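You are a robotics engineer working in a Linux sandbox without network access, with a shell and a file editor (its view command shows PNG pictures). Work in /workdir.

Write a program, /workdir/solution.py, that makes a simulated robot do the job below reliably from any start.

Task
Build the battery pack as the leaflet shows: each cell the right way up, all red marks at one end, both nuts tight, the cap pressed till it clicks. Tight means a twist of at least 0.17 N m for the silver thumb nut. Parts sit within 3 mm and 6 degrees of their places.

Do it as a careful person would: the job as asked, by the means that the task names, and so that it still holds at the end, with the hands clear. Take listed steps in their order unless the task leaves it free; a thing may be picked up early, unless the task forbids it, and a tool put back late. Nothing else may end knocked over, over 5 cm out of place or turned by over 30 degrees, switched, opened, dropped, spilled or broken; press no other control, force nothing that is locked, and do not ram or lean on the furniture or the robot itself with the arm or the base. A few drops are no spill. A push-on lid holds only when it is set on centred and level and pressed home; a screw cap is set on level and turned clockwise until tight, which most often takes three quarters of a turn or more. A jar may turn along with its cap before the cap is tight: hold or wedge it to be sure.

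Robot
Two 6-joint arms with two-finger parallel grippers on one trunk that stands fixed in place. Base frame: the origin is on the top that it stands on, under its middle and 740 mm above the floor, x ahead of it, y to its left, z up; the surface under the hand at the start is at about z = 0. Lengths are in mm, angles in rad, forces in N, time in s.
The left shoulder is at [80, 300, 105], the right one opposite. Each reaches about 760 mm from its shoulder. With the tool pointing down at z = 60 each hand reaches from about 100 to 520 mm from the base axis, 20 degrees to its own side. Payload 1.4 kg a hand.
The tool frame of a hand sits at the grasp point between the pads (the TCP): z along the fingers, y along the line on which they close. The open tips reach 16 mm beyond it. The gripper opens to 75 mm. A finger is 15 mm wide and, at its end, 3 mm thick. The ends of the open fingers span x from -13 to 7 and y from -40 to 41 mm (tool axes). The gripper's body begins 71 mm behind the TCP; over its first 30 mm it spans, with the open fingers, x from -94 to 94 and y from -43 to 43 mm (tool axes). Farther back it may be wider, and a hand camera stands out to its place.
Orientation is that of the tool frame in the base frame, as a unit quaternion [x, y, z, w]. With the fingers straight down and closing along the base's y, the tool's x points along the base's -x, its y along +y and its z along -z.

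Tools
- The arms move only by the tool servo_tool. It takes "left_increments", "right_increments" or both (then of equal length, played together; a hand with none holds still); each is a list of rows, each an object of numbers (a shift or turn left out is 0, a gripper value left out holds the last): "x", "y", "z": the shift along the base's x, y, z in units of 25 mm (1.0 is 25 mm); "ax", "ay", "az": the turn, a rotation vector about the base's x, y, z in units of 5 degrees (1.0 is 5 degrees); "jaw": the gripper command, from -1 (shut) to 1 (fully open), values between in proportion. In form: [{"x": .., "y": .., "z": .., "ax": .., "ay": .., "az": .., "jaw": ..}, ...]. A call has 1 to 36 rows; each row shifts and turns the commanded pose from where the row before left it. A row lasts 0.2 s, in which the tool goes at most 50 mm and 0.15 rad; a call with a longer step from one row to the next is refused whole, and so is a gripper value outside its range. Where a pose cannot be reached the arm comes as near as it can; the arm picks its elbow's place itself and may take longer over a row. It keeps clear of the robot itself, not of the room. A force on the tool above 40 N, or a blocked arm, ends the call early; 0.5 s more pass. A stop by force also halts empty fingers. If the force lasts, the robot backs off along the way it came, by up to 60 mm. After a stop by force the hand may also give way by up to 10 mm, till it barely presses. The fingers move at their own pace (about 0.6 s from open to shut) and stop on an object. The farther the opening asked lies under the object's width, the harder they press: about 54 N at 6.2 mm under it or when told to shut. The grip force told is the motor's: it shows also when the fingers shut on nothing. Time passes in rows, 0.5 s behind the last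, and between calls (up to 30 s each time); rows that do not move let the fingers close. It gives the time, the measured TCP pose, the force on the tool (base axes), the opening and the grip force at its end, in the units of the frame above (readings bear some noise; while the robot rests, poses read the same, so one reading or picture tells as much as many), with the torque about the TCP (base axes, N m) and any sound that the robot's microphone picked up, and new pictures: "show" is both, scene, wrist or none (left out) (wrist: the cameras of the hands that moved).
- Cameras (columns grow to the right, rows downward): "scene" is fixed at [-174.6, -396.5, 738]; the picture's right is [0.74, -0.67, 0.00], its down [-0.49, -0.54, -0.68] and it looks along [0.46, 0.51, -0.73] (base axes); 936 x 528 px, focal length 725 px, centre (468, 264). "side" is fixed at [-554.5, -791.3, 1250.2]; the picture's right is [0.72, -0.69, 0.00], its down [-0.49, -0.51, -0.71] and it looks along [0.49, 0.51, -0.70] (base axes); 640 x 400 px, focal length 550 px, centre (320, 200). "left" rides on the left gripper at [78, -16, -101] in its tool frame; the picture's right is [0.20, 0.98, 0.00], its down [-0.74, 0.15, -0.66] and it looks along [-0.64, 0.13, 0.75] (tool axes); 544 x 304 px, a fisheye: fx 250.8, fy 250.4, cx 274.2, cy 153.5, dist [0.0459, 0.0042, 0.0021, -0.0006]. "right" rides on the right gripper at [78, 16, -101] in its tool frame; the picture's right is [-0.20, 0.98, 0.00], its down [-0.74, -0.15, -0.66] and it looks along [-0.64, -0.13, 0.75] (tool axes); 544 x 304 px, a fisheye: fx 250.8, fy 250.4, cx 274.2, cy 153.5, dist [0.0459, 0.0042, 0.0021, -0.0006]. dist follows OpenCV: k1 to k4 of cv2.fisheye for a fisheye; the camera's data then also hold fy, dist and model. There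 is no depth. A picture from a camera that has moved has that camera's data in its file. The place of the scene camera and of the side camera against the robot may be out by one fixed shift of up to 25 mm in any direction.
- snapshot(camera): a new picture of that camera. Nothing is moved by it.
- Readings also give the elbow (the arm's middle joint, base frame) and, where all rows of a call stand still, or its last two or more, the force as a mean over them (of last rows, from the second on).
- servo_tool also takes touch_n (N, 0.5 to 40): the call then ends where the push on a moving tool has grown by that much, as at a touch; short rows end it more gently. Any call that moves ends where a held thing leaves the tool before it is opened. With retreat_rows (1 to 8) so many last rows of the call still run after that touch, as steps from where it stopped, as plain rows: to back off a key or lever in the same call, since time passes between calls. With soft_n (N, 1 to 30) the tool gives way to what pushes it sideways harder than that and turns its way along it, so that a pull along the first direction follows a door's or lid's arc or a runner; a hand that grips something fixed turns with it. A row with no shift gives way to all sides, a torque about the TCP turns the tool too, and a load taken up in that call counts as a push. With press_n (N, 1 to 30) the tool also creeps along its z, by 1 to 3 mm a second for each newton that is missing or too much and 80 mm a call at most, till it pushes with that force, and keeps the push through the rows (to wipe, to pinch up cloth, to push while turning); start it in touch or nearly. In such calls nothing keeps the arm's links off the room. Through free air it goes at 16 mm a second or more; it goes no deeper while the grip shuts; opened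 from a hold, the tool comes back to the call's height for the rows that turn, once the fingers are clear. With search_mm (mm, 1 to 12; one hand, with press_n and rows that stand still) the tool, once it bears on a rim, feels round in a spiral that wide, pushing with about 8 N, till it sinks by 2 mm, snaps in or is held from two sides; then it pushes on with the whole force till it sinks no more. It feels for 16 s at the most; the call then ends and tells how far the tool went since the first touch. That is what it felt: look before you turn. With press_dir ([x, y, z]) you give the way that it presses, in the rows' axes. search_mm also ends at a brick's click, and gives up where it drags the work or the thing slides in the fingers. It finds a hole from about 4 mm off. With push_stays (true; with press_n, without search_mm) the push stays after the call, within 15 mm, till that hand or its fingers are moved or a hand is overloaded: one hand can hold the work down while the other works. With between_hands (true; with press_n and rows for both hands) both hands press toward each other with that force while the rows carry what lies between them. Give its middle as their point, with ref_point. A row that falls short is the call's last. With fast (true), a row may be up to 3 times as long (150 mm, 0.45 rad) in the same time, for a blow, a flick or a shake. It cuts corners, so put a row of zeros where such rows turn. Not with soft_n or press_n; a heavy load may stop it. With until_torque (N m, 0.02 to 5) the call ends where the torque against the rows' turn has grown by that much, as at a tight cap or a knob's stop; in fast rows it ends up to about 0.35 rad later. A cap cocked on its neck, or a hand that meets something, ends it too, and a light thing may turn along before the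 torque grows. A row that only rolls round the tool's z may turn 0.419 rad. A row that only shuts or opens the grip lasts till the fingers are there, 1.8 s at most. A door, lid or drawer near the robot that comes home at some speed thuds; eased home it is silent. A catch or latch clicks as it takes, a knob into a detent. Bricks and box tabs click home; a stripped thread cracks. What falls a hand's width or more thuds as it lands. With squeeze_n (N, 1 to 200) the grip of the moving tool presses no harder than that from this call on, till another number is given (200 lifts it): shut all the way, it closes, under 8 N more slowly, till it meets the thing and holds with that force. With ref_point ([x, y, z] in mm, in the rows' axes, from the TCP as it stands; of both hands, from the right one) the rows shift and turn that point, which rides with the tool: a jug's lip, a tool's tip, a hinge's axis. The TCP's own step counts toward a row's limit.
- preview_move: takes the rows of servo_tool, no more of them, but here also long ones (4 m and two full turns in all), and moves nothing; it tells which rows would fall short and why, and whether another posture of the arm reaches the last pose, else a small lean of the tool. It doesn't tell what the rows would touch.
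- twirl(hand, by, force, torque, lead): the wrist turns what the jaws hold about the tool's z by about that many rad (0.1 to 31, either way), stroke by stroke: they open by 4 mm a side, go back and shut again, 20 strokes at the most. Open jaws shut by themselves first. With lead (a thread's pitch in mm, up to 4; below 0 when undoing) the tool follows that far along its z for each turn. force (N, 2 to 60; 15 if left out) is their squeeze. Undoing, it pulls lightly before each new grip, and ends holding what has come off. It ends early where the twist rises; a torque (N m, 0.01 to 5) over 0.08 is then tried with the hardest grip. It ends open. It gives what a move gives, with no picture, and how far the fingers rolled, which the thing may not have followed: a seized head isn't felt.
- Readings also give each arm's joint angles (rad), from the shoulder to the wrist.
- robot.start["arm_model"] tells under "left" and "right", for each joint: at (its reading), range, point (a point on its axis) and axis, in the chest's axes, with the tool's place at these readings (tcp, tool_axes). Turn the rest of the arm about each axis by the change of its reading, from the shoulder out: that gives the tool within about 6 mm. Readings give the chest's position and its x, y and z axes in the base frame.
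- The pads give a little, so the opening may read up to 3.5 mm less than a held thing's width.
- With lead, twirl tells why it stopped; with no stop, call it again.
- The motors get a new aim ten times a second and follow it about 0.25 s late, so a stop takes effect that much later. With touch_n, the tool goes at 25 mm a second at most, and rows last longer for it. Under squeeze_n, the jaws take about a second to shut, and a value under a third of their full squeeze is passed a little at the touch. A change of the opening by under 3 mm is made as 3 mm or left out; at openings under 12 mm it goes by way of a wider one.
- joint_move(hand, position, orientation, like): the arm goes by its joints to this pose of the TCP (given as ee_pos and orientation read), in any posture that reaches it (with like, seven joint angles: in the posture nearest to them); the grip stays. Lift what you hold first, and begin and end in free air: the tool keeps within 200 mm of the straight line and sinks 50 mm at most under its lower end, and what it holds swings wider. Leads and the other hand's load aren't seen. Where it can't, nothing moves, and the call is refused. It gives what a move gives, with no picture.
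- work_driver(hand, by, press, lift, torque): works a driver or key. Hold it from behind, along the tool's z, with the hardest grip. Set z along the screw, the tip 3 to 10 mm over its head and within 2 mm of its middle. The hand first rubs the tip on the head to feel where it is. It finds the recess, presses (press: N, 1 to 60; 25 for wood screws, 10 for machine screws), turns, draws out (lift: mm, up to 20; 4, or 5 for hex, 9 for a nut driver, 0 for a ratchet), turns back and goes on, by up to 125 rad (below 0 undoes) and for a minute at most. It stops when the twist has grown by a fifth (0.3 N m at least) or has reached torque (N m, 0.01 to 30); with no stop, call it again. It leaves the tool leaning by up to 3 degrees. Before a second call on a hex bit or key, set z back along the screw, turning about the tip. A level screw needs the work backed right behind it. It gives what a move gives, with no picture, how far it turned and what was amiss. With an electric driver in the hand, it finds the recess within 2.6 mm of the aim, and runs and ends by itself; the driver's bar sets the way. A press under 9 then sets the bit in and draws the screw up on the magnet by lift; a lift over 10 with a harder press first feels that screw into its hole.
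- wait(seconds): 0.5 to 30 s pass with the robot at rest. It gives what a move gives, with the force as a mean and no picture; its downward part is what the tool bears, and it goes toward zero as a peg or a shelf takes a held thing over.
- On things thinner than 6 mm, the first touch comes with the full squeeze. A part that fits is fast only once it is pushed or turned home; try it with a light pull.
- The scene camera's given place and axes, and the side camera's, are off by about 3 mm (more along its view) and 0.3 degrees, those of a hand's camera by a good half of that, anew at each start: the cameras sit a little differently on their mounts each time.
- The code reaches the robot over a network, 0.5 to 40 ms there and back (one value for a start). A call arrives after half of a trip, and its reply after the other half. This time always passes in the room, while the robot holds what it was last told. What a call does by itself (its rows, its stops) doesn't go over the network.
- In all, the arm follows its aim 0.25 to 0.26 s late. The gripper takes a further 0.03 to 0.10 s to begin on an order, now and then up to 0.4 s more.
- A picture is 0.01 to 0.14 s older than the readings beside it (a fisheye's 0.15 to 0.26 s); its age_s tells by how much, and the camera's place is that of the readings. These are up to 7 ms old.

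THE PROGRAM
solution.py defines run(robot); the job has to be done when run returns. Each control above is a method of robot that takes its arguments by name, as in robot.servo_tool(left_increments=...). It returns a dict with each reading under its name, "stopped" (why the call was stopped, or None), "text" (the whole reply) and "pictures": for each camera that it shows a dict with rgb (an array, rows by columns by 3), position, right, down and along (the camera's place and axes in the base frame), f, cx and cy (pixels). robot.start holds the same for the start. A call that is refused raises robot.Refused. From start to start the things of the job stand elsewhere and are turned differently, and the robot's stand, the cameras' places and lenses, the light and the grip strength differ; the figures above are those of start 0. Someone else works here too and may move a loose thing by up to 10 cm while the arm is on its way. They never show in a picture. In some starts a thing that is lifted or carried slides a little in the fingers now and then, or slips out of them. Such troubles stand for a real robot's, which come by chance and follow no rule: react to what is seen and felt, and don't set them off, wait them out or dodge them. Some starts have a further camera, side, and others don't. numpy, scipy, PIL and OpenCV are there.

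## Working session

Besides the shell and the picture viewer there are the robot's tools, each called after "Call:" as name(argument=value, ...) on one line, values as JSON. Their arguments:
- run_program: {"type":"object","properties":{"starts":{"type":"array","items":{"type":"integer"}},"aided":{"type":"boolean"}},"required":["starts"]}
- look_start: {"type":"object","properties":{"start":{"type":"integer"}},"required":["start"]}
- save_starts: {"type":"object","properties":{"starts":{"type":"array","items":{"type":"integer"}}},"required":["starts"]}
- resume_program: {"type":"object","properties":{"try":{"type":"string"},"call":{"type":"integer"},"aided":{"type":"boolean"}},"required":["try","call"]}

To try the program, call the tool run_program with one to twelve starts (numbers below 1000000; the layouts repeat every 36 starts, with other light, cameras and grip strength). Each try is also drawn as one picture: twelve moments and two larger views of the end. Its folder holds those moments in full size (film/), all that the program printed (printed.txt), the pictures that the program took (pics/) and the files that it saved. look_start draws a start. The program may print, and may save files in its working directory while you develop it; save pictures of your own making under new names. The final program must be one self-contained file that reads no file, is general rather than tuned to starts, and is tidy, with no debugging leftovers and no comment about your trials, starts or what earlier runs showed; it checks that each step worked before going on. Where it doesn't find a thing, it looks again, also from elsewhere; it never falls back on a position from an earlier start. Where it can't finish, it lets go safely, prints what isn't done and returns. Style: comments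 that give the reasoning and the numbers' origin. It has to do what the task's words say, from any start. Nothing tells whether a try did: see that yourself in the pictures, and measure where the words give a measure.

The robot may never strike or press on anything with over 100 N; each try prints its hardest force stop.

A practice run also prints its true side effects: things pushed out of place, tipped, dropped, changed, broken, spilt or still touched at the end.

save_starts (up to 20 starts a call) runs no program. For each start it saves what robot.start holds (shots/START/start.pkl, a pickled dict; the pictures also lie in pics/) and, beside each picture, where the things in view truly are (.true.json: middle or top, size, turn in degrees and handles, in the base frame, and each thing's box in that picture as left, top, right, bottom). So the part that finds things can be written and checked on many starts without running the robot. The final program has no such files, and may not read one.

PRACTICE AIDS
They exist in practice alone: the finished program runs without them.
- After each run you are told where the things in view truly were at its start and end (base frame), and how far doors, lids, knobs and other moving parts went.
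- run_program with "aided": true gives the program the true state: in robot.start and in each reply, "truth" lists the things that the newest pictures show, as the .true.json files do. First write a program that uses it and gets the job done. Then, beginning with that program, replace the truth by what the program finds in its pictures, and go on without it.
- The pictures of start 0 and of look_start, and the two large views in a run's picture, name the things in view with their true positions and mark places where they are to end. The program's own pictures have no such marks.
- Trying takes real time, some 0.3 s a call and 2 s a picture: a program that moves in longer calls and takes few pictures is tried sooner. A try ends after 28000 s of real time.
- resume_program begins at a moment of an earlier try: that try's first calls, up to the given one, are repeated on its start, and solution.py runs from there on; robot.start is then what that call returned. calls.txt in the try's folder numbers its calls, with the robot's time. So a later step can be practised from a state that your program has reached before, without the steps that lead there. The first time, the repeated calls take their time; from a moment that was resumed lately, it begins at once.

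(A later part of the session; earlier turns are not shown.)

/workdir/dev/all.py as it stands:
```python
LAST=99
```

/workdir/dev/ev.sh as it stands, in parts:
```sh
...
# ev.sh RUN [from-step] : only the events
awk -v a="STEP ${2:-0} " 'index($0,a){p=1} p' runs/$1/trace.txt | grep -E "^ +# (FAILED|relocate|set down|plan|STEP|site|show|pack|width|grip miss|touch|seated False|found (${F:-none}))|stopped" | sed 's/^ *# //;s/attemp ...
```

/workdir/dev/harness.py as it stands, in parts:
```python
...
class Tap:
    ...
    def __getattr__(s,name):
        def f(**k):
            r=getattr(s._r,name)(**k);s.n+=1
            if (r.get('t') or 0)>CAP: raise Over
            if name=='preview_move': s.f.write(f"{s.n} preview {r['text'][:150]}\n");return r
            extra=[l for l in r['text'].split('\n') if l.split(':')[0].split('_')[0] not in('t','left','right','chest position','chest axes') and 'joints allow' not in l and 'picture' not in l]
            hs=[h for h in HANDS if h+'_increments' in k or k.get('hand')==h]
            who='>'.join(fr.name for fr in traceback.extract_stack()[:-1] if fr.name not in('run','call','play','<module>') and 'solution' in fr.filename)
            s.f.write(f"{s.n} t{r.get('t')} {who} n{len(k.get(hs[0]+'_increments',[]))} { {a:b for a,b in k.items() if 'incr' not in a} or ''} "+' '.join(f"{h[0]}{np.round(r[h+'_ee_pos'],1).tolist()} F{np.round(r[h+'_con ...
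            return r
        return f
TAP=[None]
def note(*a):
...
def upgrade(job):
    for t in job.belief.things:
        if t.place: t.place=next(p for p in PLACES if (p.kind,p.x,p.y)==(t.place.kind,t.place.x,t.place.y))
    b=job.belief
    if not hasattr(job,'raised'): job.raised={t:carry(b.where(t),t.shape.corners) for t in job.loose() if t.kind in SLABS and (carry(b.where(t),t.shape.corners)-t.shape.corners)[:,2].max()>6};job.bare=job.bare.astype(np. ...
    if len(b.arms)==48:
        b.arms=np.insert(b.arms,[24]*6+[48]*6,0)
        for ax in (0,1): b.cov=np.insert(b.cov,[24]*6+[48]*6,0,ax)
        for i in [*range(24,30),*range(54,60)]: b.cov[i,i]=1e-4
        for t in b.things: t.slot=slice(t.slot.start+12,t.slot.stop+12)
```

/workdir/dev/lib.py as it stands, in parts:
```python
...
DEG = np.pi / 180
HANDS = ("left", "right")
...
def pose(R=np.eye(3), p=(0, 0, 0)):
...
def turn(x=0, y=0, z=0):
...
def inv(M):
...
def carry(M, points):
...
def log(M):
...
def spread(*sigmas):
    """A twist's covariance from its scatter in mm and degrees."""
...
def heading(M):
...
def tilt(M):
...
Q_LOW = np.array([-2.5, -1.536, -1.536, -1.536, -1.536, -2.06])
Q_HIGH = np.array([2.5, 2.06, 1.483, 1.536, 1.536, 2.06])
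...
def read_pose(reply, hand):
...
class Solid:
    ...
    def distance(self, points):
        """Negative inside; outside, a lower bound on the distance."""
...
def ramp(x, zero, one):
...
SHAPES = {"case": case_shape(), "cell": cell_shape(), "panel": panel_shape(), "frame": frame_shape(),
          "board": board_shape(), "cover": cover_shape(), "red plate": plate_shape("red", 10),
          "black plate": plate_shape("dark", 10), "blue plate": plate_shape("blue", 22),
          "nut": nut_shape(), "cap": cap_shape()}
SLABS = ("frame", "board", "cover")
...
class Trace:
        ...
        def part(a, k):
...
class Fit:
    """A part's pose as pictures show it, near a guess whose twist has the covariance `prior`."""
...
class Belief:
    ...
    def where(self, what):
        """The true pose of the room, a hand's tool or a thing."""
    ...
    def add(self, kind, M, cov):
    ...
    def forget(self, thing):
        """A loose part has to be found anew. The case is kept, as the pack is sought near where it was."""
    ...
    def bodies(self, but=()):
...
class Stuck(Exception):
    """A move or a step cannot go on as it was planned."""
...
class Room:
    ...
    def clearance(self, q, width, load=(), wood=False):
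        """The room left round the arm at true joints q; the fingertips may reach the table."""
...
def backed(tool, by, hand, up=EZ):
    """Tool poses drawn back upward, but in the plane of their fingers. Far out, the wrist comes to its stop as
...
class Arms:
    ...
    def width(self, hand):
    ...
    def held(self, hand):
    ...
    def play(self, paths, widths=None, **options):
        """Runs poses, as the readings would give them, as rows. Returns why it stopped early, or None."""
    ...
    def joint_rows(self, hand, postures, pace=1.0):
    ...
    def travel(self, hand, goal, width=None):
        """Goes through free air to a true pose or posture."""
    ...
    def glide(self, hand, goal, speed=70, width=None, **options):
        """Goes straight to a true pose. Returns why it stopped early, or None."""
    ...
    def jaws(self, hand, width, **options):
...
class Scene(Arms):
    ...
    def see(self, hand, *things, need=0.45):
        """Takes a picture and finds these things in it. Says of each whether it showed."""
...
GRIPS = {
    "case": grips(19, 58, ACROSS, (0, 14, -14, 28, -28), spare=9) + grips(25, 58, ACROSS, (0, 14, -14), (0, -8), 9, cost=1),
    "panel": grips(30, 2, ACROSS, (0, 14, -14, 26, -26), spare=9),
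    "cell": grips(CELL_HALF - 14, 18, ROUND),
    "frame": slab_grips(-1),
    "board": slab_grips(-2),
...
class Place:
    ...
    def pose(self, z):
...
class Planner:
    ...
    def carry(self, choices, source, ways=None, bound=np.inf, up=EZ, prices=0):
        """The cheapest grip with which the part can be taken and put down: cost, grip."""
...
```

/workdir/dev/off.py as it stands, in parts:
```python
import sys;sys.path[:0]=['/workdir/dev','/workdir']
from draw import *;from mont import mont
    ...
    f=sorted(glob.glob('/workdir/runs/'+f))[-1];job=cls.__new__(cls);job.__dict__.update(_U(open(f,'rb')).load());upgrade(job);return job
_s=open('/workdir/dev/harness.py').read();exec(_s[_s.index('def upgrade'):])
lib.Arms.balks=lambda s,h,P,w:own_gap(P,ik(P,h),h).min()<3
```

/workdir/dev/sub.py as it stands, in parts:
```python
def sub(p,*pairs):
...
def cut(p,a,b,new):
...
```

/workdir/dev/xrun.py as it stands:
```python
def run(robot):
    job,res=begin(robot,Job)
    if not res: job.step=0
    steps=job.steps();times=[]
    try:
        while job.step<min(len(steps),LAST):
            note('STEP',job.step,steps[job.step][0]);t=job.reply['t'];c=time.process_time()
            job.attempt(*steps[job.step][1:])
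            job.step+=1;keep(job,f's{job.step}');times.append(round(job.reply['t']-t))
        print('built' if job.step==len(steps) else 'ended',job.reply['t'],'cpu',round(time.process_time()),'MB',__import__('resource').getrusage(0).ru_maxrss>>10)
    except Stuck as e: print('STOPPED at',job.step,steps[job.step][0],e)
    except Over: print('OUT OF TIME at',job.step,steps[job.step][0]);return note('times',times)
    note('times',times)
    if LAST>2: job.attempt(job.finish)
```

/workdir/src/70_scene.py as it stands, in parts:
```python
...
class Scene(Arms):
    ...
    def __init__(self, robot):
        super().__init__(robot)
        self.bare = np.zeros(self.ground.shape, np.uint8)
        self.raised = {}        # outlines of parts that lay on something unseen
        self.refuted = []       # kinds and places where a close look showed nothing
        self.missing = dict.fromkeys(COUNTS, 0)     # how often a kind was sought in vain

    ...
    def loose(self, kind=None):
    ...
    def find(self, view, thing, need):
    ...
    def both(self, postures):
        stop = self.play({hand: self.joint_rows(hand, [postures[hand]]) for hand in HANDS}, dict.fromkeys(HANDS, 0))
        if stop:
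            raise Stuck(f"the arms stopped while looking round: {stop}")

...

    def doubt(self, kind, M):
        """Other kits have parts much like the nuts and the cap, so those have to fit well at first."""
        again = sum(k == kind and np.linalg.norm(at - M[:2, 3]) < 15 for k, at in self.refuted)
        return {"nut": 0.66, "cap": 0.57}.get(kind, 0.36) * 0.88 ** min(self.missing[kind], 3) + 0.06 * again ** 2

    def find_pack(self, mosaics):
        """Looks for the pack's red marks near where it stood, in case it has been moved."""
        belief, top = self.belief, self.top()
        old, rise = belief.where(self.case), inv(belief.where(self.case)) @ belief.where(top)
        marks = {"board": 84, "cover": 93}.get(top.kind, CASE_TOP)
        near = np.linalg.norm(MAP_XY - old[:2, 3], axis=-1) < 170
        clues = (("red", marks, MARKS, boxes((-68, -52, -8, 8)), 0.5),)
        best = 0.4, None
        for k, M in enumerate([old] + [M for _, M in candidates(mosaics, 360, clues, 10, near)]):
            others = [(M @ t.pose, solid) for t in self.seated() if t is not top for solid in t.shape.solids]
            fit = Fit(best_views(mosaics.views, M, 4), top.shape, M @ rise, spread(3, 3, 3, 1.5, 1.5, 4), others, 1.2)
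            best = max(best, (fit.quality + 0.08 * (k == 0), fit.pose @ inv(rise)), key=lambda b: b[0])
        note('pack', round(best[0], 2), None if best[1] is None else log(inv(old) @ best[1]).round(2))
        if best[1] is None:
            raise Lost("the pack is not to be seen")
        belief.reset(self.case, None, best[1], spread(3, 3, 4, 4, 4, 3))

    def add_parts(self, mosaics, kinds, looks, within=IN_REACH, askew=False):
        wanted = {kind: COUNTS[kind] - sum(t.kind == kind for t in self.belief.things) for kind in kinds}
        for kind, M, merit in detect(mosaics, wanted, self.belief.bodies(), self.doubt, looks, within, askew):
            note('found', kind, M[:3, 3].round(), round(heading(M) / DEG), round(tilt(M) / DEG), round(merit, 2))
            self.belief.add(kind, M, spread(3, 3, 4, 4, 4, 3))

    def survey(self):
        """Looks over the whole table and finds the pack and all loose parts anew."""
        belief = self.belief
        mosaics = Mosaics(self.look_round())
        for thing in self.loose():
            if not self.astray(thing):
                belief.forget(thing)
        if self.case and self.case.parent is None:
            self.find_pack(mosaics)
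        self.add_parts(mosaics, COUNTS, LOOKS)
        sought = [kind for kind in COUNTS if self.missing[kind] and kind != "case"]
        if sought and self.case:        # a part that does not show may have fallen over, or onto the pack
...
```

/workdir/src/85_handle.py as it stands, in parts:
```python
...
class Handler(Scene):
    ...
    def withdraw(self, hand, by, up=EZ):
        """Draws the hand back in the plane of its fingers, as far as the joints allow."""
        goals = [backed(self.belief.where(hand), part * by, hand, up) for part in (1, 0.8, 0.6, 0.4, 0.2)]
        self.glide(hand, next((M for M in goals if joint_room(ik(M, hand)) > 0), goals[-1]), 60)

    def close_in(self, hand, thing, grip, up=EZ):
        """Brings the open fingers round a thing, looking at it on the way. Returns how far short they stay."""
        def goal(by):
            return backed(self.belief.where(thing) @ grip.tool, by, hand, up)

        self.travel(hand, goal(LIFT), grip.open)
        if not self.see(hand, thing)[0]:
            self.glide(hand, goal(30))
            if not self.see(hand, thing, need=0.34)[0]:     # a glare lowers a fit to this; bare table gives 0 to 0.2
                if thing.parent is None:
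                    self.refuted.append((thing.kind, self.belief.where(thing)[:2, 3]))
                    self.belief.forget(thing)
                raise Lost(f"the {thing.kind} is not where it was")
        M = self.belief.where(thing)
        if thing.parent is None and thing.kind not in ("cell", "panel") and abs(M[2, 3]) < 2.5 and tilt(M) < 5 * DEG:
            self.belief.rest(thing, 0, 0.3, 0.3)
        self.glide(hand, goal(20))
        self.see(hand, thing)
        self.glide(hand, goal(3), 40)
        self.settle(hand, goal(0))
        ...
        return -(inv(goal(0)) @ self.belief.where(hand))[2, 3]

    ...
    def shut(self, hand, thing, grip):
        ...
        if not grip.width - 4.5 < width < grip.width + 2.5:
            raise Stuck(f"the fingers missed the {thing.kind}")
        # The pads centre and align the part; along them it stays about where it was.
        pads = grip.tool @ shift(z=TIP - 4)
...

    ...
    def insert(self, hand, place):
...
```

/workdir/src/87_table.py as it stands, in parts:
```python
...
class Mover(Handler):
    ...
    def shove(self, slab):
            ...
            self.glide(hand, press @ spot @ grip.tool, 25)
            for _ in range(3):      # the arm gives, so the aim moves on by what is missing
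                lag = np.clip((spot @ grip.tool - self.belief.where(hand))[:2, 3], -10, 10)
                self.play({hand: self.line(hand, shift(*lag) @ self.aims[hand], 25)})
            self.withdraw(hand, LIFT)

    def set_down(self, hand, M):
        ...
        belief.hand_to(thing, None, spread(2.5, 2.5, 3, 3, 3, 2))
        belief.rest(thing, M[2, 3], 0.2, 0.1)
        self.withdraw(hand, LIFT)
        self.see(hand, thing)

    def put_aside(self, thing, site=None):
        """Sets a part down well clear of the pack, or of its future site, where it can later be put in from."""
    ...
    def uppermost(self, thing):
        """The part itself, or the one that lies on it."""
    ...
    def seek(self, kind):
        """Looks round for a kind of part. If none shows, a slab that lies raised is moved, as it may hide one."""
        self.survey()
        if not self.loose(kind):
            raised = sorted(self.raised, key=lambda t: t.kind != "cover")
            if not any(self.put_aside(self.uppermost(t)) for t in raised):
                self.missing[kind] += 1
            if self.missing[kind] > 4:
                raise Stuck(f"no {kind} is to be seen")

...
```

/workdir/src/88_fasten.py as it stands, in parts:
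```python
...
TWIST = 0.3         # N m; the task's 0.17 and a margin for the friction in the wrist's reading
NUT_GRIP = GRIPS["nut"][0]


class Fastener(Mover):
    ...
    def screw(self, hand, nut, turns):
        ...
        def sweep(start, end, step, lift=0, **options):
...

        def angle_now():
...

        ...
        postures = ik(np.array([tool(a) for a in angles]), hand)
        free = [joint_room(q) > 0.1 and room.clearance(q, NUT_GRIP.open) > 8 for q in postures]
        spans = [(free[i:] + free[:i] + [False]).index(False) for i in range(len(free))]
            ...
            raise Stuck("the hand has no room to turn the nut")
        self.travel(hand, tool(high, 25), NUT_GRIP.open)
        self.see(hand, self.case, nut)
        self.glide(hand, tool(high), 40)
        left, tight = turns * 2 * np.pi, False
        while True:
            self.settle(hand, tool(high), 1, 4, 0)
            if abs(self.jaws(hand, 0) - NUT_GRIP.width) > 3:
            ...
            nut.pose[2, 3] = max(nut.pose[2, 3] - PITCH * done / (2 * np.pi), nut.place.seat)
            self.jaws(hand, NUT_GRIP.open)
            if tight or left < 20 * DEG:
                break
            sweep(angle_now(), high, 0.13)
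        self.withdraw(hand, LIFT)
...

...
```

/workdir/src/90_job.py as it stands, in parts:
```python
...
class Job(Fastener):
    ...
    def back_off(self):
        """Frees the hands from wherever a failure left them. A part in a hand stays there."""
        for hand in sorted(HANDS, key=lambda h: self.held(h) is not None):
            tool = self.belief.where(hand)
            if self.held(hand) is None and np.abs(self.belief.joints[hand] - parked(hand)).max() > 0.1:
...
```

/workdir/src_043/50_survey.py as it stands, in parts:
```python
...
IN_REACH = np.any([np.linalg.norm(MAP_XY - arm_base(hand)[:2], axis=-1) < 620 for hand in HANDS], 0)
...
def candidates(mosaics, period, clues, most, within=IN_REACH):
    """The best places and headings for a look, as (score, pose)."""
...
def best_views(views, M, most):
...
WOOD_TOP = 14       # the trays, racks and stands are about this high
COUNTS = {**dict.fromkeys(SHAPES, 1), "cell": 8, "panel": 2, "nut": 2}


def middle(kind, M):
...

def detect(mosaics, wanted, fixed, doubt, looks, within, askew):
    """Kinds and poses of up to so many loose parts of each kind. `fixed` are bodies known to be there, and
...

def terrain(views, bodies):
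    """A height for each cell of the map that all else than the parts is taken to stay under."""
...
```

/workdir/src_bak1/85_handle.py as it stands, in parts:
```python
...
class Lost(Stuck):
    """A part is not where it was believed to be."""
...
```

```bash
cd /workdir && cp -r src src_047 && cat > /tmp/e1.py <<'E'
import sys;sys.path.insert(0,'/workdir/dev')
from sub import *
cut('50_survey.py','def detect(','def terrain(','''def detect(mosaics, wanted, fixed, looks, within, askew):
    """Merits, kinds and poses of what may be loose parts. `fixed` are bodies known to be there."""
    fits = []
    for kind, rest, period, clues in looks:
        for score, M in candidates(mosaics, period, clues, wanted[kind] + 5, within) if wanted.get(kind) else ():
            slab = SHAPES[kind].solids[0].radius > 60       # these may lie aslant on other things
            prior = spread(3, 3, 4, 12, 12, 9) if askew else spread(3, 3, 5, 7, 5, 5) if slab else spread(2, 2, 3, 4, 4, 5)
            fit = Fit(best_views(mosaics.views, M, 4), SHAPES[kind], M @ rest, prior, fixed, 1.2)
            fits.append((fit.quality * np.sqrt(min(score, 1)) - 0.12 * askew, kind, fit.pose))
    return fits


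''')
sub('50_survey.py',('''COUNTS = {**dict.fromkeys(SHAPES, 1), "cell": 8, "panel": 2, "nut": 2}
''','''COUNTS = {**dict.fromkeys(SHAPES, 1), "cell": 8, "panel": 2, "nut": 2}
SMALL = ("red plate", "blue plate", "black plate", "nut", "cap")        # other kits have parts much like these
'''))
cut('70_scene.py','    def doubt(','    def find_pack(','''    def doubt(self, kind, M):
        """What speaks against a find: close looks that showed nothing there and, for a small part, its distance
        from the rest of the kit, which is laid out with gaps of some 200 mm at most."""
        again = sum(k == kind and np.linalg.norm(at - M[:2, 3]) < 15 for k, at in self.refuted)
        apart = min((np.linalg.norm(at - M[:2, 3]) for at in self.haunts + self.laid), default=0)
        return 0.06 * again ** 2 + 0.6 * ramp(apart, 250, 550) * (kind in SMALL)

    def lose(self, thing, words):
        """Gives up a part that is not where or what it seemed. Returns the failure."""
        if thing.parent is None:
            self.refuted.append((thing.kind, self.belief.where(thing)[:2, 3]))
            self.belief.forget(thing)
        return Lost(words)

''')
cut('70_scene.py','    def add_parts(','    def survey(','''    def add_parts(self, mosaics, kinds, looks, within=IN_REACH, askew=False):
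        """Takes in the best finds for the parts not yet known. The large ones come first and show where the kit is."""
        belief = self.belief
        wanted = {kind: COUNTS[kind] - sum(t.kind == kind for t in belief.things) for kind in kinds}
        fits = detect(mosaics, wanted, belief.bodies(), looks, within, askew)
        for small in (False, True):
            finds = [(merit - self.doubt(kind, M), kind, M) for merit, kind, M in fits if (kind in SMALL) == small]
            for merit, kind, M in sorted(finds, key=lambda find: -find[0]):
                need = {"nut": 0.66, "cap": 0.57}.get(kind, 0.36) * 0.88 ** min(self.missing[kind], 3)
                taken = any(solid.distance(carry(inv(B), middle(kind, M))) < 1.5 for B, solid in belief.bodies())
                if merit > need and wanted[kind] and not taken:
                    note('found', kind, M[:3, 3].round(), round(heading(M) / DEG), round(tilt(M) / DEG), round(merit, 2))
                    belief.add(kind, M, spread(3, 3, 4, 4, 4, 3))
                    wanted[kind] -= 1
                    self.haunts += [M[:2, 3]] * (not small and merit > 0.6)

''')
sub('70_scene.py',('''        self.missing = dict''','''        self.haunts, self.laid = [], []     # where large parts were found, and where parts were set down
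        self.missing = dict'''),
('''        stop = self.play({hand: self.joint_rows(hand, [postures[hand]]) for hand in HANDS}, dict.fromkeys(HANDS, 0))
''','''        for _ in range(3):
            stop = self.play({hand: self.joint_rows(hand, [postures[hand]]) for hand in HANDS}, dict.fromkeys(HANDS, 0))
            if stop != "out of reach":
                break
'''))
sub('85_handle.py',('''                if thing.parent is None:
                    self.refuted.append((thing.kind, self.belief.where(thing)[:2, 3]))
                    self.belief.forget(thing)
                raise Lost(f"the {thing.kind} is not where it was")
''','''                raise self.lose(thing, f"the {thing.kind} is not where it was")
'''),('''            raise Stuck(f"the fingers missed the {thing.kind}")
''','''            words = f"the fingers missed the {thing.kind}"
            raise self.lose(thing, words) if thing.parent is None and self.failures else Stuck(words)
'''))
sub('87_table.py',('''        belief.rest(thing, M[2, 3], 0.2, 0.1)
''','''        belief.rest(thing, M[2, 3], 0.2, 0.1)
        self.laid.append(M[:2, 3])
'''),
('''        """Looks round for a kind of part. If none shows, a slab that lies raised is moved, as it may hide one."""
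        self.survey()
        if not self.loose(kind):
            raised = sorted(self.raised, key=lambda t: t.kind != "cover")
            if not any(self.put_aside(self.uppermost(t)) for t in raised):
                self.missing[kind] += 1
''','''        """Looks round for a kind of part. If none shows, a slab that may hide one is moved: first those that lie
        raised, then those that only lie as they were found, since the cover is hollow underneath."""
        self.survey()
        if not self.loose(kind):
            slabs = [t for t in self.loose() if t in self.raised or t.kind in SLABS and self.missing[kind]
                     and all(np.linalg.norm(at - t.pose[:2, 3]) > 25 for at in self.laid)]
            slabs.sort(key=lambda t: -SLABS.index(t.kind))
            if kind not in SMALL or not any(self.put_aside(self.uppermost(t)) for t in slabs):
                self.missing[kind] += 1
'''))
sub('/workdir/dev/harness.py',('''    b=job.belief
''','''    b=job.belief
    if not hasattr(job,'haunts'): job.haunts=[t.pose[:2,3] for t in b.things if t.parent is None];job.laid=[]
'''),('''w{r[h+'_gripper_width']}" for''','''w{r[h+'_gripper_width']}"+(f" q{np.round(r[h+'_joint angles'],2).tolist()} a{np.round(log(inv(JOB[0].aims[h])@read_pose(r,h)),2).tolist()}" if 'screw' in who and JOB[0] else '') for'''),
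('TAP=[None]','TAP=[None];JOB=[None]'))
sub('/workdir/dev/xrun.py',('''    if not res: job.step=0
''','''    JOB[0]=job
    if not res: job.step=0
'''))
E
./py /tmp/e1.py && grep -n "def read_joints" -A6 src/*.py; cat dev/off.py; python3 build.py dev/harness.py dev/xrun.py dev/all.py; echo /workdir/runs/047_start72/keep/1148_s22.pkl > resume.txt
```

```text
src/30_views.py:43:def read_joints(reply, hand):
src/30_views.py-44-    """The joint readings are rounded and the pose is noisy; together they are better than either."""
src/30_views.py-45-    raw, side = reply[hand + "_joint angles"], SIDE[hand]
src/30_views.py-46-    q = np.array([-side * raw[0], raw[1], raw[3] - np.pi / 2, raw[4], side * (raw[5] - np.pi / 2), -side * raw[6]])
src/30_views.py-47-    J = joint_twists(q, hand)[:3]
src/30_views.py-48-    miss = carry(inv(fk(q, hand)), reply[hand + "_ee_pos"])
src/30_views.py-49-    return q + J.T @ np.linalg.solve(J @ J.T + np.eye(3) * (0.25 / (0.04 * DEG)) ** 2, miss)
import sys;sys.path[:0]=['/workdir/dev','/workdir']
from draw import *;from mont import mont
import lib
lib.note=lambda *a:None;lib.keep=lambda *a:None
class _U(pickle.Unpickler):
    def persistent_load(s,i): return None
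    def find_class(s,m,n): return getattr(lib,n) if hasattr(lib,n) and not m.startswith(('numpy','builtins','cv2')) else super().find_class(m,n)
def load(f,cls=None):
    cls=cls or getattr(lib,'Job',None) or lib.Handler
    f=sorted(glob.glob('/workdir/runs/'+f))[-1];job=cls.__new__(cls);job.__dict__.update(_U(open(f,'rb')).load());upgrade(job);return job
_s=open('/workdir/dev/harness.py').read();exec(_s[_s.index('def upgrade'):])
lib.Arms.balks=lambda s,h,P,w:own_gap(P,ik(P,h),h).min()<3
2582 lines
```

```bash
cd /workdir && cat > /tmp/e2.py <<'E'
import sys;sys.path.insert(0,'/workdir/dev')
from sub import *
sub('87_table.py',('if kind not in SMALL or not any(','if not any('),
('raised, then those that only lie as they were found, since the cover is hollow underneath.','raised, then any that still lie as they were found, since a few millimetres of height are hard to see.'))
E
./py /tmp/e2.py && python3 build.py dev/harness.py dev/xrun.py dev/all.py
```

```text
2582 lines
```

Call:
resume_program(try="047_start72", call=1148)

```text
start 72: the program ran to its end; ended at 2185 s after 77 calls; force stops 0; side effects: none; picture: runs/048_start72/film.png
truly, at the start (base frame, mm): cell case middle [363.0, -66.0, 51.0], turned 156.0 degrees; teal cell middle [263.0, 347.0, 33.0], turned 28.0 degrees; teal cell middle [308.0, 136.0, 39.0], turned -90.0 degrees; teal cell middle [200.0, 256.0, 15.0], turned -86.0 degrees; teal cell middle [203.0, 211.0, 15.0], turned -86.0 degrees; teal cell middle [308.0, 91.0, 39.0], turned -90.0 degrees; teal cell middle [308.0, 46.0, 39.0], turned -90.0 degrees; teal cell middle [206.0, 164.0, 15.0], turned -86.0 degrees; teal cell middle [209.0, 121.0, 15.0], turned -86.0 degrees; yellow side panel middle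 [401.0, 248.0, 31.0], turned -83.0 degrees; yellow side panel middle [440.0, 253.0, 31.0], turned -83.0 degrees; white cell frame middle [177.0, -175.0, 5.0], turned -97.0 degrees; red contact plate middle [484.0, -59.0, 6.0], turned -120.0 degrees; blue bridge plate middle [464.0, 29.0, 6.0], turned 177.0 degrees; black contact plate middle [385.0, 151.0, 6.0], turned 66.0 degrees; green balance board middle [156.0, 8.0, 10.0], turned 11.0 degrees
truly, at the end (base frame, mm): cell case middle [253.0, 51.0, 51.0], turned 109.0 degrees; teal cell middle [260.0, 67.0, 36.0], turned -28.0 degrees; teal cell middle [254.0, 14.0, 37.0], turned -56.0 degrees; teal cell middle [230.0, 82.0, 36.0], turned 98.0 degrees; teal cell middle [238.0, 59.0, 36.0], turned -40.0 degrees; teal cell middle [276.0, 21.0, 37.0], turned -25.0 degrees; teal cell middle [253.0, 89.0, 36.0], turned -126.0 degrees; teal cell middle [246.0, 36.0, 37.0], turned 55.0 degrees; yellow side panel middle [230.0, 43.0, 37.0], turned -71.0 degrees; yellow side panel middle [277.0, 61.0, 37.0], turned 109.0 degrees; white cell frame middle [252.0, 52.0, 68.0], turned -71.0 degrees; red contact plate middle [265.0, 19.0, 75.0], turned -70.0 degrees; blue bridge plate middle [252.0, 51.0, 75.0], turned 109.0 degrees; green balance board middle [253.0, 51.0, 84.0], turned 109.0 degrees; grey pack cover middle [253.0, 51.0, 93.0], turned 109.0 degrees; silver thumb nut middle [233.0, 108.0, 99.0], turned 27.0 degrees
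built 2178.2 cpu 8 MB 168
```

```bash
cd /workdir && sed -n 12,60p runs/048_start72/trace.txt | sed 's/attempt>//;s/run_down>//' | cut -c1-260
```

```text
   # span 312 532
1156 t2037.9 screw>travel n34  r[272.0, -0.3, 137.1] F[-1, -3, -2] w35.5 q[1.05, 0.26, 0.0, 1.48, 1.36, 1.53, -1.96] a[1.27, -0.56, 4.01, 0.01, -0.0, -0.01]  
1157 t2038.6 screw>see>look n1 {'show': 'wrist'} r[272.1, -0.4, 137.2] F[0, -1, -1] w35.5 q[1.05, 0.26, 0.0, 1.48, 1.36, 1.53, -1.96] a[1.39, -0.48, 3.9, 0.01, -0.0, -0.01]  
   # fit2 r case q0.67 n224 ok d[1.2, 1.8, 0.5] [0.8, -0.0, 0.5] sd[2.1, 2.1, 1.5]
   # fit3 r nut q0.93 n58 ok d[-0.9, 0.8, -2.1] [0.4, -0.4, -0.0] sd[0.6, 1.3, 2.3]
1158 t2040.1 screw>glide n4  r[272.0, 0.6, 113.3] F[1, 1, 0] w35.5 q[1.05, 0.26, 0.0, 1.58, 1.26, 1.53, -1.96] a[1.54, -0.74, 2.96, 0.01, -0.0, -0.01]  
1159 t2040.8 screw>settle n1  r[270.4, -0.4, 114.0] F[0, -1, 0] w35.5 q[1.06, 0.26, 0.0, 1.57, 1.28, 1.54, -1.95] a[0.91, -0.13, 4.42, 0.01, -0.0, -0.01]  
1160 t2041.6 screw>settle n1  r[270.4, 0.1, 115.6] F[-1, -5, -2] w35.5 q[1.06, 0.26, 0.0, 1.56, 1.28, 1.54, -1.95] a[0.77, -0.44, 4.41, 0.01, -0.0, -0.01]  
1161 t2042.8 screw>jaws n2  r[270.9, -0.3, 115.5] F[1, -1, 1] w23.0 q[1.06, 0.26, 0.0, 1.56, 1.28, 1.54, -1.94] a[1.33, -0.12, 4.49, 0.01, -0.0, -0.01]  
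1162 t2054.1 screw>sweep n36 {'until_torque': 0.3} r[270.7, -2.7, 114.3] F[-1, -3, 0] w22.2 q[1.01, 0.46, 0.0, 1.28, 1.35, 1.55, -0.58] a[0.83, -0.92, -0.42, 0.01, -0.0, -0.03]  
1163 t2061.9 screw>sweep n36 {'until_torque': 0.3} r[270.0, -1.7, 115.5] F[0, 0, 2] w22.2 q[0.87, 0.46, 0.0, 1.29, 1.36, 1.55, 0.72] a[-1.26, -0.96, 0.03, 0.01, -0.0, -0.03]  
1164 t2067.2 screw>sweep n24 {'until_torque': 0.3} r[269.1, 1.0, 116.1] F[0, -1, 2] w22.2 q[0.83, 0.32, 0.0, 1.5, 1.3, 1.54, 1.65] a[0.09, 0.44, 0.45, 0.01, -0.0, -0.03]  
   # stroke 218 None [0.01, -0.07, 0.12] 94.1
1165 t2068.3 screw>jaws n2  r[270.1, 1.2, 114.8] F[2, 0, 1] w35.5 q[0.83, 0.32, 0.0, 1.5, 1.3, 1.54, 1.66] a[-0.47, 1.28, 1.76, 0.01, -0.01, -0.02]  
1166 t2075.1 screw>sweep n31  r[268.8, 4.7, 113.4] F[1, 4, 4] w35.1 q[1.06, 0.26, 0.0, 1.57, 1.26, 1.52, -1.95] a[-2.69, -4.56, 2.3, 0.02, -0.01, -0.01]  
1167 t2075.8 screw>settle n1  r[272.4, -0.7, 112.6] F[-1, 0, -1] w35.5 q[1.05, 0.27, 0.0, 1.57, 1.28, 1.54, -1.95] a[-0.28, -2.78, 4.5, 0.01, -0.01, -0.01]  
1168 t2076.5 screw>settle n1  r[272.9, -0.8, 113.0] F[1, 1, 0] w35.5 q[1.05, 0.27, 0.0, 1.57, 1.28, 1.55, -1.94] a[1.26, -2.61, 6.06, 0.01, -0.01, -0.01]  
1169 t2077.3 screw>settle n1  r[272.1, -1.2, 113.7] F[0, 1, 0] w35.5 q[1.05, 0.26, 0.0, 1.57, 1.28, 1.55, -1.94] a[1.88, -1.99, 7.04, 0.01, -0.0, -0.01]  
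1170 t2078.0 screw>settle n1  r[271.2, -0.6, 114.4] F[0, 0, -1] w35.5 q[1.06, 0.26, 0.0, 1.56, 1.28, 1.55, -1.94] a[1.9, -1.94, 7.58, 0.01, -0.0, -0.01]  
1171 t2079.1 screw>jaws n2  r[271.1, -0.8, 115.2] F[0, -1, 1] w23.0 q[1.06, 0.26, 0.0, 1.56, 1.29, 1.54, -1.94] a[1.82, -1.75, 6.78, 0.0, -0.01, -0.01]  
1172 t2090.1 screw>sweep n36 {'until_torque': 0.3} r[270.6, -4.2, 113.7] F[1, 2, 4] w22.2 q[1.01, 0.47, 0.0, 1.28, 1.36, 1.55, -0.58] a[2.12, -0.5, -0.62, 0.0, 0.01, -0.04]  
1173 t2097.8 screw>sweep n36 {'until_torque': 0.3} r[268.7, -2.3, 114.9] F[1, 3, 2] w22.2 q[0.87, 0.47, 0.0, 1.29, 1.37, 1.54, 0.71] a[0.41, -1.14, -0.18, 0.01, 0.01, -0.04]  
1174 t2103.6 screw>sweep n24 {'until_torque': 0.3} r[269.2, 0.7, 115.3] F[0, -2, 2] w22.2 q[0.83, 0.32, 0.0, 1.49, 1.31, 1.54, 1.62] a[0.2, 0.21, 0.44, 0.01, 0.0, -0.05]  
   # stroke 217 None [0.13, -0.19, 0.32] 93.4
1175 t2104.7 screw>jaws n2  r[269.9, 1.5, 114.0] F[-1, 0, 1] w35.1 q[0.83, 0.33, 0.0, 1.49, 1.31, 1.54, 1.64] a[0.28, 1.22, 1.77, 0.02, 0.0, -0.03]  
1176 t2111.4 screw>sweep n31  r[269.2, 4.4, 112.9] F[1, 5, 5] w35.5 q[1.06, 0.26, 0.0, 1.57, 1.27, 1.52, -1.96] a[-2.25, -4.32, 2.34, 0.02, -0.02, -0.01]  
1177 t2112.2 screw>settle n1  r[274.0, 0.3, 112.1] F[1, 4, 3] w35.5 q[1.05, 0.27, 0.0, 1.57, 1.27, 1.55, -1.96] a[1.32, -3.9, 4.71, 0.01, -0.01, -0.02]  
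1178 t2112.9 screw>settle n1  r[273.1, -0.0, 112.3] F[0, 0, 0] w35.5 q[1.05, 0.27, 0.0, 1.57, 1.27, 1.55, -1.95] a[2.55, -4.08, 6.72, 0.01, -0.01, -0.02]  
1179 t2113.7 screw>settle n1  r[272.0, -1.3, 112.7] F[0, 1, -1] w35.5 q[1.05, 0.27, 0.0, 1.57, 1.28, 1.54, -1.94] a[3.15, -3.11, 8.3, 0.01, -0.01, -0.01]  
1180 t2114.4 screw>settle n1  r[271.2, -1.2, 114.6] F[1, 0, 0] w35.5 q[1.06, 0.26, 0.0, 1.56, 1.29, 1.54, -1.94] a[3.43, -2.38, 8.07, 0.0, -0.01, -0.01]  
1181 t2115.5 screw>jaws n2  r[271.5, -1.1, 115.3] F[0, 0, 0] w23.4 q[1.06, 0.26, 0.0, 1.56, 1.28, 1.54, -1.94] a[3.71, -2.55, 7.38, 0.01, -0.01, -0.01]  
1182 t2121.1 screw>sweep n36 {'until_torque': 0.3} r[272.1, -2.8, 114.6] F[1, 2, 1] w23.0 q[1.06, 0.34, 0.0, 1.46, 1.31, 1.54, -1.46] a[0.65, -1.98, -1.91, -0.0, 0.0, -0.96] stopped in row 15 (right hand): the torque grew by the amount asked; the commanded pos
   # stroke 27 stopped in row 15 (right hand): the torque grew by the amount asked; the commanded pose is now the measured one [-0.06, 0.07, 0.04] 93.0
1183 t2124.0 screw>sweep n36 {'until_torque': 0.3} r[271.1, -3.7, 114.4] F[2, 1, 1] w23.0 q[1.06, 0.38, 0.0, 1.41, 1.33, 1.55, -1.25] a[0.71, -2.04, -1.32, -0.0, 0.02, -1.24] stopped in row 8 (right hand): the torque grew by the amount asked; the commanded pos
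   # stroke 12 stopped in row 8 (right hand): the torque grew by the amount asked; the commanded pose is now the measured one [-0.05, 0.08, 0.16] 93.0
1184 t2125.1 screw>jaws n2  r[270.6, -4.0, 114.4] F[0, -1, -1] w35.1 q[1.06, 0.38, 0.0, 1.41, 1.33, 1.55, -1.25] a[-0.12, 0.57, -0.01, -0.0, 0.0, 0.01]  
1185 t2126.5 screw>withdraw>glide n4  r[271.0, -3.6, 154.4] F[1, 1, 0] w35.1 q[1.06, 0.32, 0.0, 1.33, 1.39, 1.55, -1.23] a[0.03, -0.34, 2.51, -0.0, -0.0, 0.01]  
1186 t2127.2 screw>see>look n1 {'show': 'wrist'} r[271.1, -3.6, 154.3] F[1, 1, -1] w35.1 q[1.06, 0.32, 0.0, 1.33, 1.39, 1.55, -1.23] a[0.1, -0.4, 2.62, -0.0, -0.0, 0.01]  
   # fit4 r case q0.86 n154 ok d[0.3, 0.5, -0.2] [-0.2, -0.2, -0.3] sd[1.6, 1.6, 1.4]
   # fit5 r nut q0.88 n58 ok d[0.3, 0.7, -1.3] [0.0, -0.1, 0.0] sd[0.7, 1.3, 2.5]
   # nut [-60.    0.1  92.9] True
1187 t2133.6 park>travel n27  r[267.9, -351.0, 236.3] F[1, -1, 1] w35.1  
1188 t2134.8 let_go>jaws n2  l[224.8, 111.5, 43.9] F[0, 1, -1] w73.3  
1189 t2136.1 let_go>withdraw>glide n4  l[223.1, 111.6, 84.2] F[0, -1, -3] w73.3  
1190 t2141.4 let_go>park>travel n20  l[271.5, 348.7, 240.7] F[0, -1, 1] w73.3  
   # STEP 23 put in the cap at x -12, y 0 of the case
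   # plan cap left 0.92 pitch 8 [ 4. -0. 21.]
1191 t2147.6 fit>bring>fetch>take>close_in>travel n24  l[391.7, 21.7, 66.2] F[-4, 2, -1] w26.5  
1192 t2148.3 fit>bring>fetch>take>close_in>see>look n1 {'show': 'wrist'} l[391.5, 20.9, 64.3] F[-5, 4, -1] w26.5  
```

```bash
cd /workdir && cat > /tmp/e3.py <<'E'
import sys;sys.path.insert(0,'/workdir/dev')
from sub import *
sub('88_fasten.py',('''NUT_GRIP = GRIPS["nut"][0]
''','''NUT_GRIP = GRIPS["nut"][0]
NUT_CLEAR = 46      # the turning hand strays by 5 mm, and a finger that brushed the nut would roll round it
'''),
('room.clearance(q, NUT_GRIP.open) > 8','room.clearance(q, NUT_CLEAR) > 8'),
('''        self.travel(hand, tool(high, 25), NUT_GRIP.open)
        self.see(hand, self.case, nut)
        self.glide(hand, tool(high), 40)
        left, tight = turns * 2 * np.pi, False
        while True:
''','''        self.travel(hand, tool(high, 25), NUT_CLEAR)
        self.see(hand, self.case, nut)
        left, tight = turns * 2 * np.pi, False
        while True:
            self.glide(hand, tool(high), 40)
'''),
('self.jaws(hand, NUT_GRIP.open)','self.jaws(hand, NUT_CLEAR)'),
('sweep(angle_now(), high, 0.13)','sweep(angle_now(), high, 0.13, 5)'))
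sub('85_handle.py',('''        goals = [backed(self.belief.where(hand), part * by, hand, up) for part in (1, 0.8, 0.6, 0.4, 0.2)]
''','''        roll = self.belief.joints[hand][5]
        tool = self.belief.where(hand) @ turn(z=np.clip(roll, Q_LOW[5] + 0.07, Q_HIGH[5] - 0.07) - roll)
        goals = [backed(tool, part * by, hand, up) for part in (1, 0.8, 0.6, 0.4, 0.2)]
'''))
sub('90_job.py',('''        """Frees the hands from wherever a failure left them. A part in a hand stays there."""
        for hand in sorted(HANDS, key=lambda h: self.held(h) is not None):
''','''        """Frees the hands from wherever a failure left them, one that holds something last. A part in a hand
        stays there."""
        for hand in sorted(HANDS, key=lambda h: (self.held(h) is not None, self.width(h))):
'''))
E
./py /tmp/e3.py; sed -n 213,330p runs/047_start72/trace.txt | sed 's/attempt>//;s/fit>//;s/bring>//' | grep -v "settle n1" | cut -c1-150
```

```text
   # STEP 2 put in the panel at x 0, y 25.4 of the case
   # plan panel left 0.32 pitch 16 [ 6. -0. 47.]
131 t246.4 fetch>take>close_in>travel n15  l[440.0, 259.8, 102.5] F[-1, 0, 1] w20.3  
132 t247.1 fetch>take>close_in>see>look n1 {'show': 'wrist'} l[439.9, 259.8, 102.7] F[0, 0, 0] w20.3  
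   # fit20 l panel q0.53 n38 ok d[-0.1, -1.0, 0.3] [-0.1, -0.5, 0.3] sd[3.4, 3.3, 4.2]
133 t248.1 fetch>take>close_in>glide n2  l[438.8, 261.0, 78.8] F[-4, 0, -1] w20.3  
134 t248.8 fetch>take>close_in>see>look n1 {'show': 'wrist'} l[438.7, 260.3, 78.8] F[0, 0, 0] w20.3  
   # fit21 l panel q0.58 n40 ok d[-0.0, -0.0, 0.4] [0.0, -0.0, 0.0] sd[2.9, 1.5, 3.9]
135 t250.0 fetch>take>close_in>glide n3  l[439.3, 260.2, 62.3] F[1, 0, 0] w20.3  
   # grip miss [-0.2 -0.3 -0.7]
138 t252.6 fetch>take>shut>jaws n2 {'squeeze_n': 200} l[438.1, 260.8, 57.0] F[-2, -1, 0] w1.2  
   # width 1.2 of 2
139 t253.9 fetch>take>withdraw>glide n4  l[440.1, 261.0, 98.1] F[-4, 0, -2] w1.2  
140 t254.7 fetch>take>see>look n1 {'show': 'wrist'} l[440.1, 261.3, 98.2] F[-2, -1, -1] w1.2  
   # fit22 l panel q0.66 n36 ok d[-0.5, 0.2, -0.6] [0.1, -0.5, 0.4] sd[3.0, 0.8, 3.3]
141 t259.5 insert>approach>travel n17  l[200.6, 13.5, 120.8] F[0, -1, -1] w1.2  
142 t260.3 insert>approach>see>look n1 {'show': 'wrist'} l[199.8, 13.0, 120.4] F[0, 0, 0] w1.2  
   # fit23 l case q0.74 n165 ok d[0.1, -0.4, 1.3] [0.2, 0.3, -0.0] sd[1.6, 1.4, 1.2]
   # fit24 l panel q0.67 n37 ok d[-0.4, 0.1, -1.0] [-0.0, -0.2, -0.2] sd[2.2, 0.4, 2.3]
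143 t261.7 insert>enter>glide n4  l[199.7, 12.9, 91.0] F[1, -2, 1] w1.2  
145 t263.1 insert>enter>see>look n1 {'show': 'wrist'} l[199.2, 13.2, 88.7] F[-2, 0, 0] w1.2  
   # fit25 l case q0.78 n172 ok d[-0.1, -0.3, 0.8] [0.4, 0.4, -0.0] sd[1.1, 0.7, 1.0]
   # fit26 l panel q0.63 n37 ok d[-0.3, 0.1, -0.5] [-0.1, -0.0, -0.1] sd[1.9, 0.3, 2.2]
   # hover [ 0.2  0.4 -0.7]
150 t267.3 insert>enter>goes_in>goes_in><genexpr>>lower n3  l[199.5, 13.3, 81.3] F[3, -3, 2] w1.2  
   # lower 25 [-0.   0.7  0.9]
151 t268.6 insert>enter>goes_in>goes_in><genexpr>>lower n4  l[199.8, 12.6, 70.3] F[0, -1, 6] w1.2  
   # lower 12 [-1.3  0.2  3.1]
152 t270.0 insert>enter>glide n4  l[199.3, 12.9, 86.5] F[0, -1, -3] w1.2  
153 t270.7 insert>enter>glide n1  l[198.9, 13.7, 88.4] F[-1, 1, -1] w1.2  
156 t273.1 insert>enter>see>look n1 {'show': 'wrist'} l[200.1, 13.9, 88.4] F[0, 0, 0] w1.2  
   # fit27 l case q0.79 n172 ok d[-0.2, -0.5, 0.8] [0.3, 0.4, 0.0] sd[1.2, 0.9, 1.0]
   # fit28 l panel q0.64 n37 ok d[-0.2, 0.0, -0.3] [-0.1, 0.1, -0.1] sd[1.7, 0.3, 2.1]
   # hover [-0.4 -0.3 -0.2]
163 t278.8 insert>enter>goes_in>goes_in><genexpr>>lower n3  l[199.9, 14.0, 80.8] F[1, 0, 1] w1.2  
   # lower 25 [-0.   0.5  0. ]
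164 t280.2 insert>enter>goes_in>goes_in><genexpr>>lower n4  l[200.2, 13.2, 70.4] F[0, 1, 4] w1.2  
   # lower 12 [-1.2  0.   2.5]
165 t281.5 insert>enter>glide n4  l[199.4, 13.9, 87.7] F[1, 1, -1] w1.2  
166 t282.2 insert>enter>glide n1  l[200.2, 14.3, 88.9] F[1, -3, 1] w1.2  
167 t283.0 insert>enter>see>look n1 {'show': 'wrist'} l[199.8, 14.0, 88.8] F[0, 0, 0] w1.2  
   # fit29 l case q0.79 n172 ok d[-0.2, 0.9, 0.4] [0.4, 0.3, -0.2] sd[1.2, 0.9, 1.0]
   # fit30 l panel q0.62 n37 ok d[-0.2, 0.0, -0.2] [-0.1, 0.1, -0.0] sd[1.6, 0.3, 2.0]
   # hover [-0.   0.1 -1.3]
168 t284.0 insert>enter>goes_in>goes_in><genexpr>>lower n2  l[198.8, 13.7, 81.7] F[0, 0, 1] w1.2  
   # lower 25 [-0.3  0.9  0.8]
169 t285.3 insert>enter>goes_in>goes_in><genexpr>>lower n4  l[199.6, 12.4, 70.4] F[1, -1, 4] w1.2  
   # lower 12 [-1.8  0.   2.5]
170 t286.7 insert>enter>glide n4  l[198.9, 13.5, 86.3] F[0, 2, -2] w1.2  
171 t287.4 insert>enter>glide n1  l[199.0, 13.9, 87.8] F[-1, 0, -1] w1.2  
174 t289.6 insert>enter>see>look n1 {'show': 'wrist'} l[200.1, 14.1, 90.8] F[0, 0, 0] w1.2  
   # fit31 l case q0.78 n172 ok d[0.2, -0.3, 0.5] [0.3, 0.2, 0.0] sd[1.2, 0.8, 0.9]
   # fit32 l panel q0.63 n37 ok d[-0.1, 0.0, -0.2] [-0.1, 0.1, -0.0] sd[1.5, 0.3, 2.0]
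   # FAILED the panel does not go in
175 t291.0 back_off>withdraw>glide n4  l[198.9, 15.5, 131.5] F[0, 0, 0] w1.2  
176 t296.8 back_off>park>travel n23  l[270.5, 347.3, 239.3] F[-1, 0, -3] w1.2  
   # relocate panel left 0 [ 7. -0. 50.]
   # set down [220. 480.   0.] -120
177 t299.8 put_aside>relocate>set_down>travel n10  l[227.5, 476.2, 95.5] F[0, -1, 2] w1.2  
178 t300.6 put_aside>relocate>set_down>see>look n1 {'show': 'wrist'} l[227.4, 476.3, 95.7] F[1, 1, 0] w1.2  
   # fit33 l panel q0.55 n37 ok d[0.1, 0.0, -0.1] [-0.1, -0.0, -0.0] sd[1.4, 0.3, 2.0]
179 t301.8 put_aside>relocate>set_down>glide n3  l[227.6, 476.5, 66.8] F[1, 1, 2] w1.2  
180 t303.1 put_aside>relocate>set_down>glide n4  l[227.8, 477.5, 55.7] F[0, 0, 3] w1.2  
   # height 2.1
181 t304.2 put_aside>relocate>set_down>jaws n2  l[227.2, 477.6, 54.6] F[0, 0, 1] w13.3  
182 t305.6 put_aside>relocate>set_down>withdraw>glide n4  l[225.2, 475.7, 93.7] F[0, -1, -1] w13.3  
183 t306.3 put_aside>relocate>set_down>see>look n1 {'show': 'wrist'} l[225.2, 475.7, 93.7] F[0, 0, 0] w13.3  
   # fit34 l panel q0.00 n27 BAD d[0.0, -0.0, 0.0] [0.0, -0.0, -0.0] sd[3.1, 2.6, 1.2]
184 preview every row is in reach
   # plan panel left 0.6 pitch 16 [20. -0. 47.]
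185 t307.5 fetch>take>close_in>travel n2  l[219.3, 465.8, 91.6] F[1, 2, 1] w20.3  
186 t308.2 fetch>take>close_in>see>look n1 {'show': 'wrist'} l[219.2, 465.8, 91.6] F[0, 1, 0] w20.3  
   # fit35 l panel q0.00 n38 BAD d[-0.0, 0.0, 0.0] [-0.0, 0.0, 0.0] sd[3.1, 2.6, 1.2]
187 t309.0 fetch>take>close_in>glide n1  l[219.1, 465.3, 81.7] F[1, 1, 1] w20.3  
188 t309.7 fetch>take>close_in>see>look n1 {'show': 'wrist'} l[219.0, 465.3, 81.7] F[0, 0, 1] w20.3  
   # fit36 l panel q0.00 n38 BAD d[-0.0, 0.0, 0.0] [0.0, 0.0, 0.0] sd[3.1, 2.6, 1.2]
   # FAILED the panel is not where it was
189 t310.7 back_off>jaws n2  l[219.0, 465.6, 81.7] F[1, 0, 1] w32.0  
190 t312.0 back_off>withdraw>glide n4  l[216.9, 465.6, 122.0] F[0, -2, -2] w32.0  
191 t314.7 back_off>park>travel n10  l[270.0, 349.6, 238.6] F[0, 0, -1] w32.0  
192 t316.6 survey>look_round>travel n6  l[393.2, 295.3, 222.4] F[-6, 1, -6] w32.0  
193 t318.4 survey>look_round>travel n6  r[393.2, -302.2, 217.3] F[-4, -1, -5] w0.0  
194 t323.5 survey>look_round>both n23  l[406.5, 184.8, 237.5] F[-2, -1, -1] w0.0 r[424.8, -414.4, 238.7] F[0, 0, 0] w0.0  
195 t324.3 survey>look_round>look n1 {'show': 'wrist'} l[406.5, 184.8, 237.5] F[-2, 0, -1] w0.0 r[425.1, -414.2, 238.3] F[-1, -2, -1] w0.0  
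196 t326.0 survey>look_round>both n6  l[338.3, 293.8, 231.9] F[1, -1, 0] w0.0 r[354.8, -298.1, 232.4] F[2, 1, 2] w0.0  
197 t326.8 survey>look_round>look n1 {'show': 'wrist'} l[338.3, 293.7, 231.9] F[1, 0, 0] w0.0 r[354.8, -298.3, 232.4] F[1, 1, 1] w0.0  
198 t328.9 survey>look_round>both n8  l[364.5, 501.5, 239.6] F[1, 4, 2] w0.0 r[374.6, -84.8, 238.3] F[-3, -3, -3] w0.0  
199 t329.6 survey>look_round>look n1 {'show': 'wrist'} l[364.2, 502.4, 239.8] F[1, 0, 0] w0.0 r[373.9, -84.1, 238.4] F[0, 0, 0] w0.0  
200 t333.6 survey>look_round>both n17  l[236.3, 82.5, 232.8] F[3, 0, 1] w0.0 r[253.1, -522.8, 231.7] F[2, 1, 2] w0.0  
201 t334.3 survey>look_round>look n1 {'show': 'wrist'} l[236.1, 82.6, 232.4] F[2, 1, 1] w0.0 r[253.1, -522.7, 231.7] F[0, 0, 0] w0.0  
202 t336.1 survey>look_round>both n6  l[181.2, -44.3, 239.0] F[-1, 1, 0] w0.0 r[197.0, -657.2, 236.6] F[-3, 2, -1] w0.0  
203 t336.8 survey>look_round>look n1 {'show': 'wrist'} l[181.3, -44.2, 239.0] F[-1, 2, 0] w0.0 r[196.7, -657.3, 236.7] F[-1, 0, -1] w0.0  
204 t344.7 survey>look_round>both n36  l[324.3, 35.7, 228.3] F[1, -5, 2] w0.0 r[315.2, -550.9, 224.5] F[0, 2, -2] w0.0  
205 t346.0 survey>look_round>both n4  l[328.1, 27.3, 237.6] F[-2, 4, -2] w0.0 r[322.6, -557.4, 235.7] F[1, -1, 2] w0.0  
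206 t346.7 survey>look_round>look n1 {'show': 'wrist'} l[327.6, 26.7, 237.7] F[0, -1, 0] w0.0 r[322.6, -557.4, 235.7] F[1, -2, 1] w0.0  
207 t348.9 survey>look_round>both n8  l[347.3, 240.5, 232.1] F[0, -2, -1] w0.0 r[334.6, -348.0, 230.7] F[1, -2, 1] w0.0  
208 t349.6 survey>look_round>look n1 {'show': 'wrist'} l[347.3, 240.7, 232.0] F[0, -1, 0] w0.0 r[334.6, -348.1, 230.6] F[0, -1, 0] w0.0  
209 t351.4 survey>look_round>both n6  l[439.7, 342.1, 239.9] F[-5, 2, -4] w0.0 r[423.0, -254.1, 237.5] F[-2, 2, -2] w0.0  
210 t352.1 survey>look_round>look n1 {'show': 'wrist'} l[439.8, 342.0, 240.0] F[0, 1, -2] w0.0 r[422.9, -254.3, 237.6] F[-1, 1, 0] w0.0  
211 t354.2 survey>look_round>both n8  l[290.8, 481.0, 232.5] F[3, -1, 2] w0.0 r[273.8, -120.2, 232.0] F[1, -1, 0] w0.0  
212 t355.0 survey>look_round>look n1 {'show': 'wrist'} l[290.9, 480.9, 232.4] F[1, -1, 1] w0.0 r[273.9, -120.3, 231.9] F[1, -1, 1] w0.0  
```

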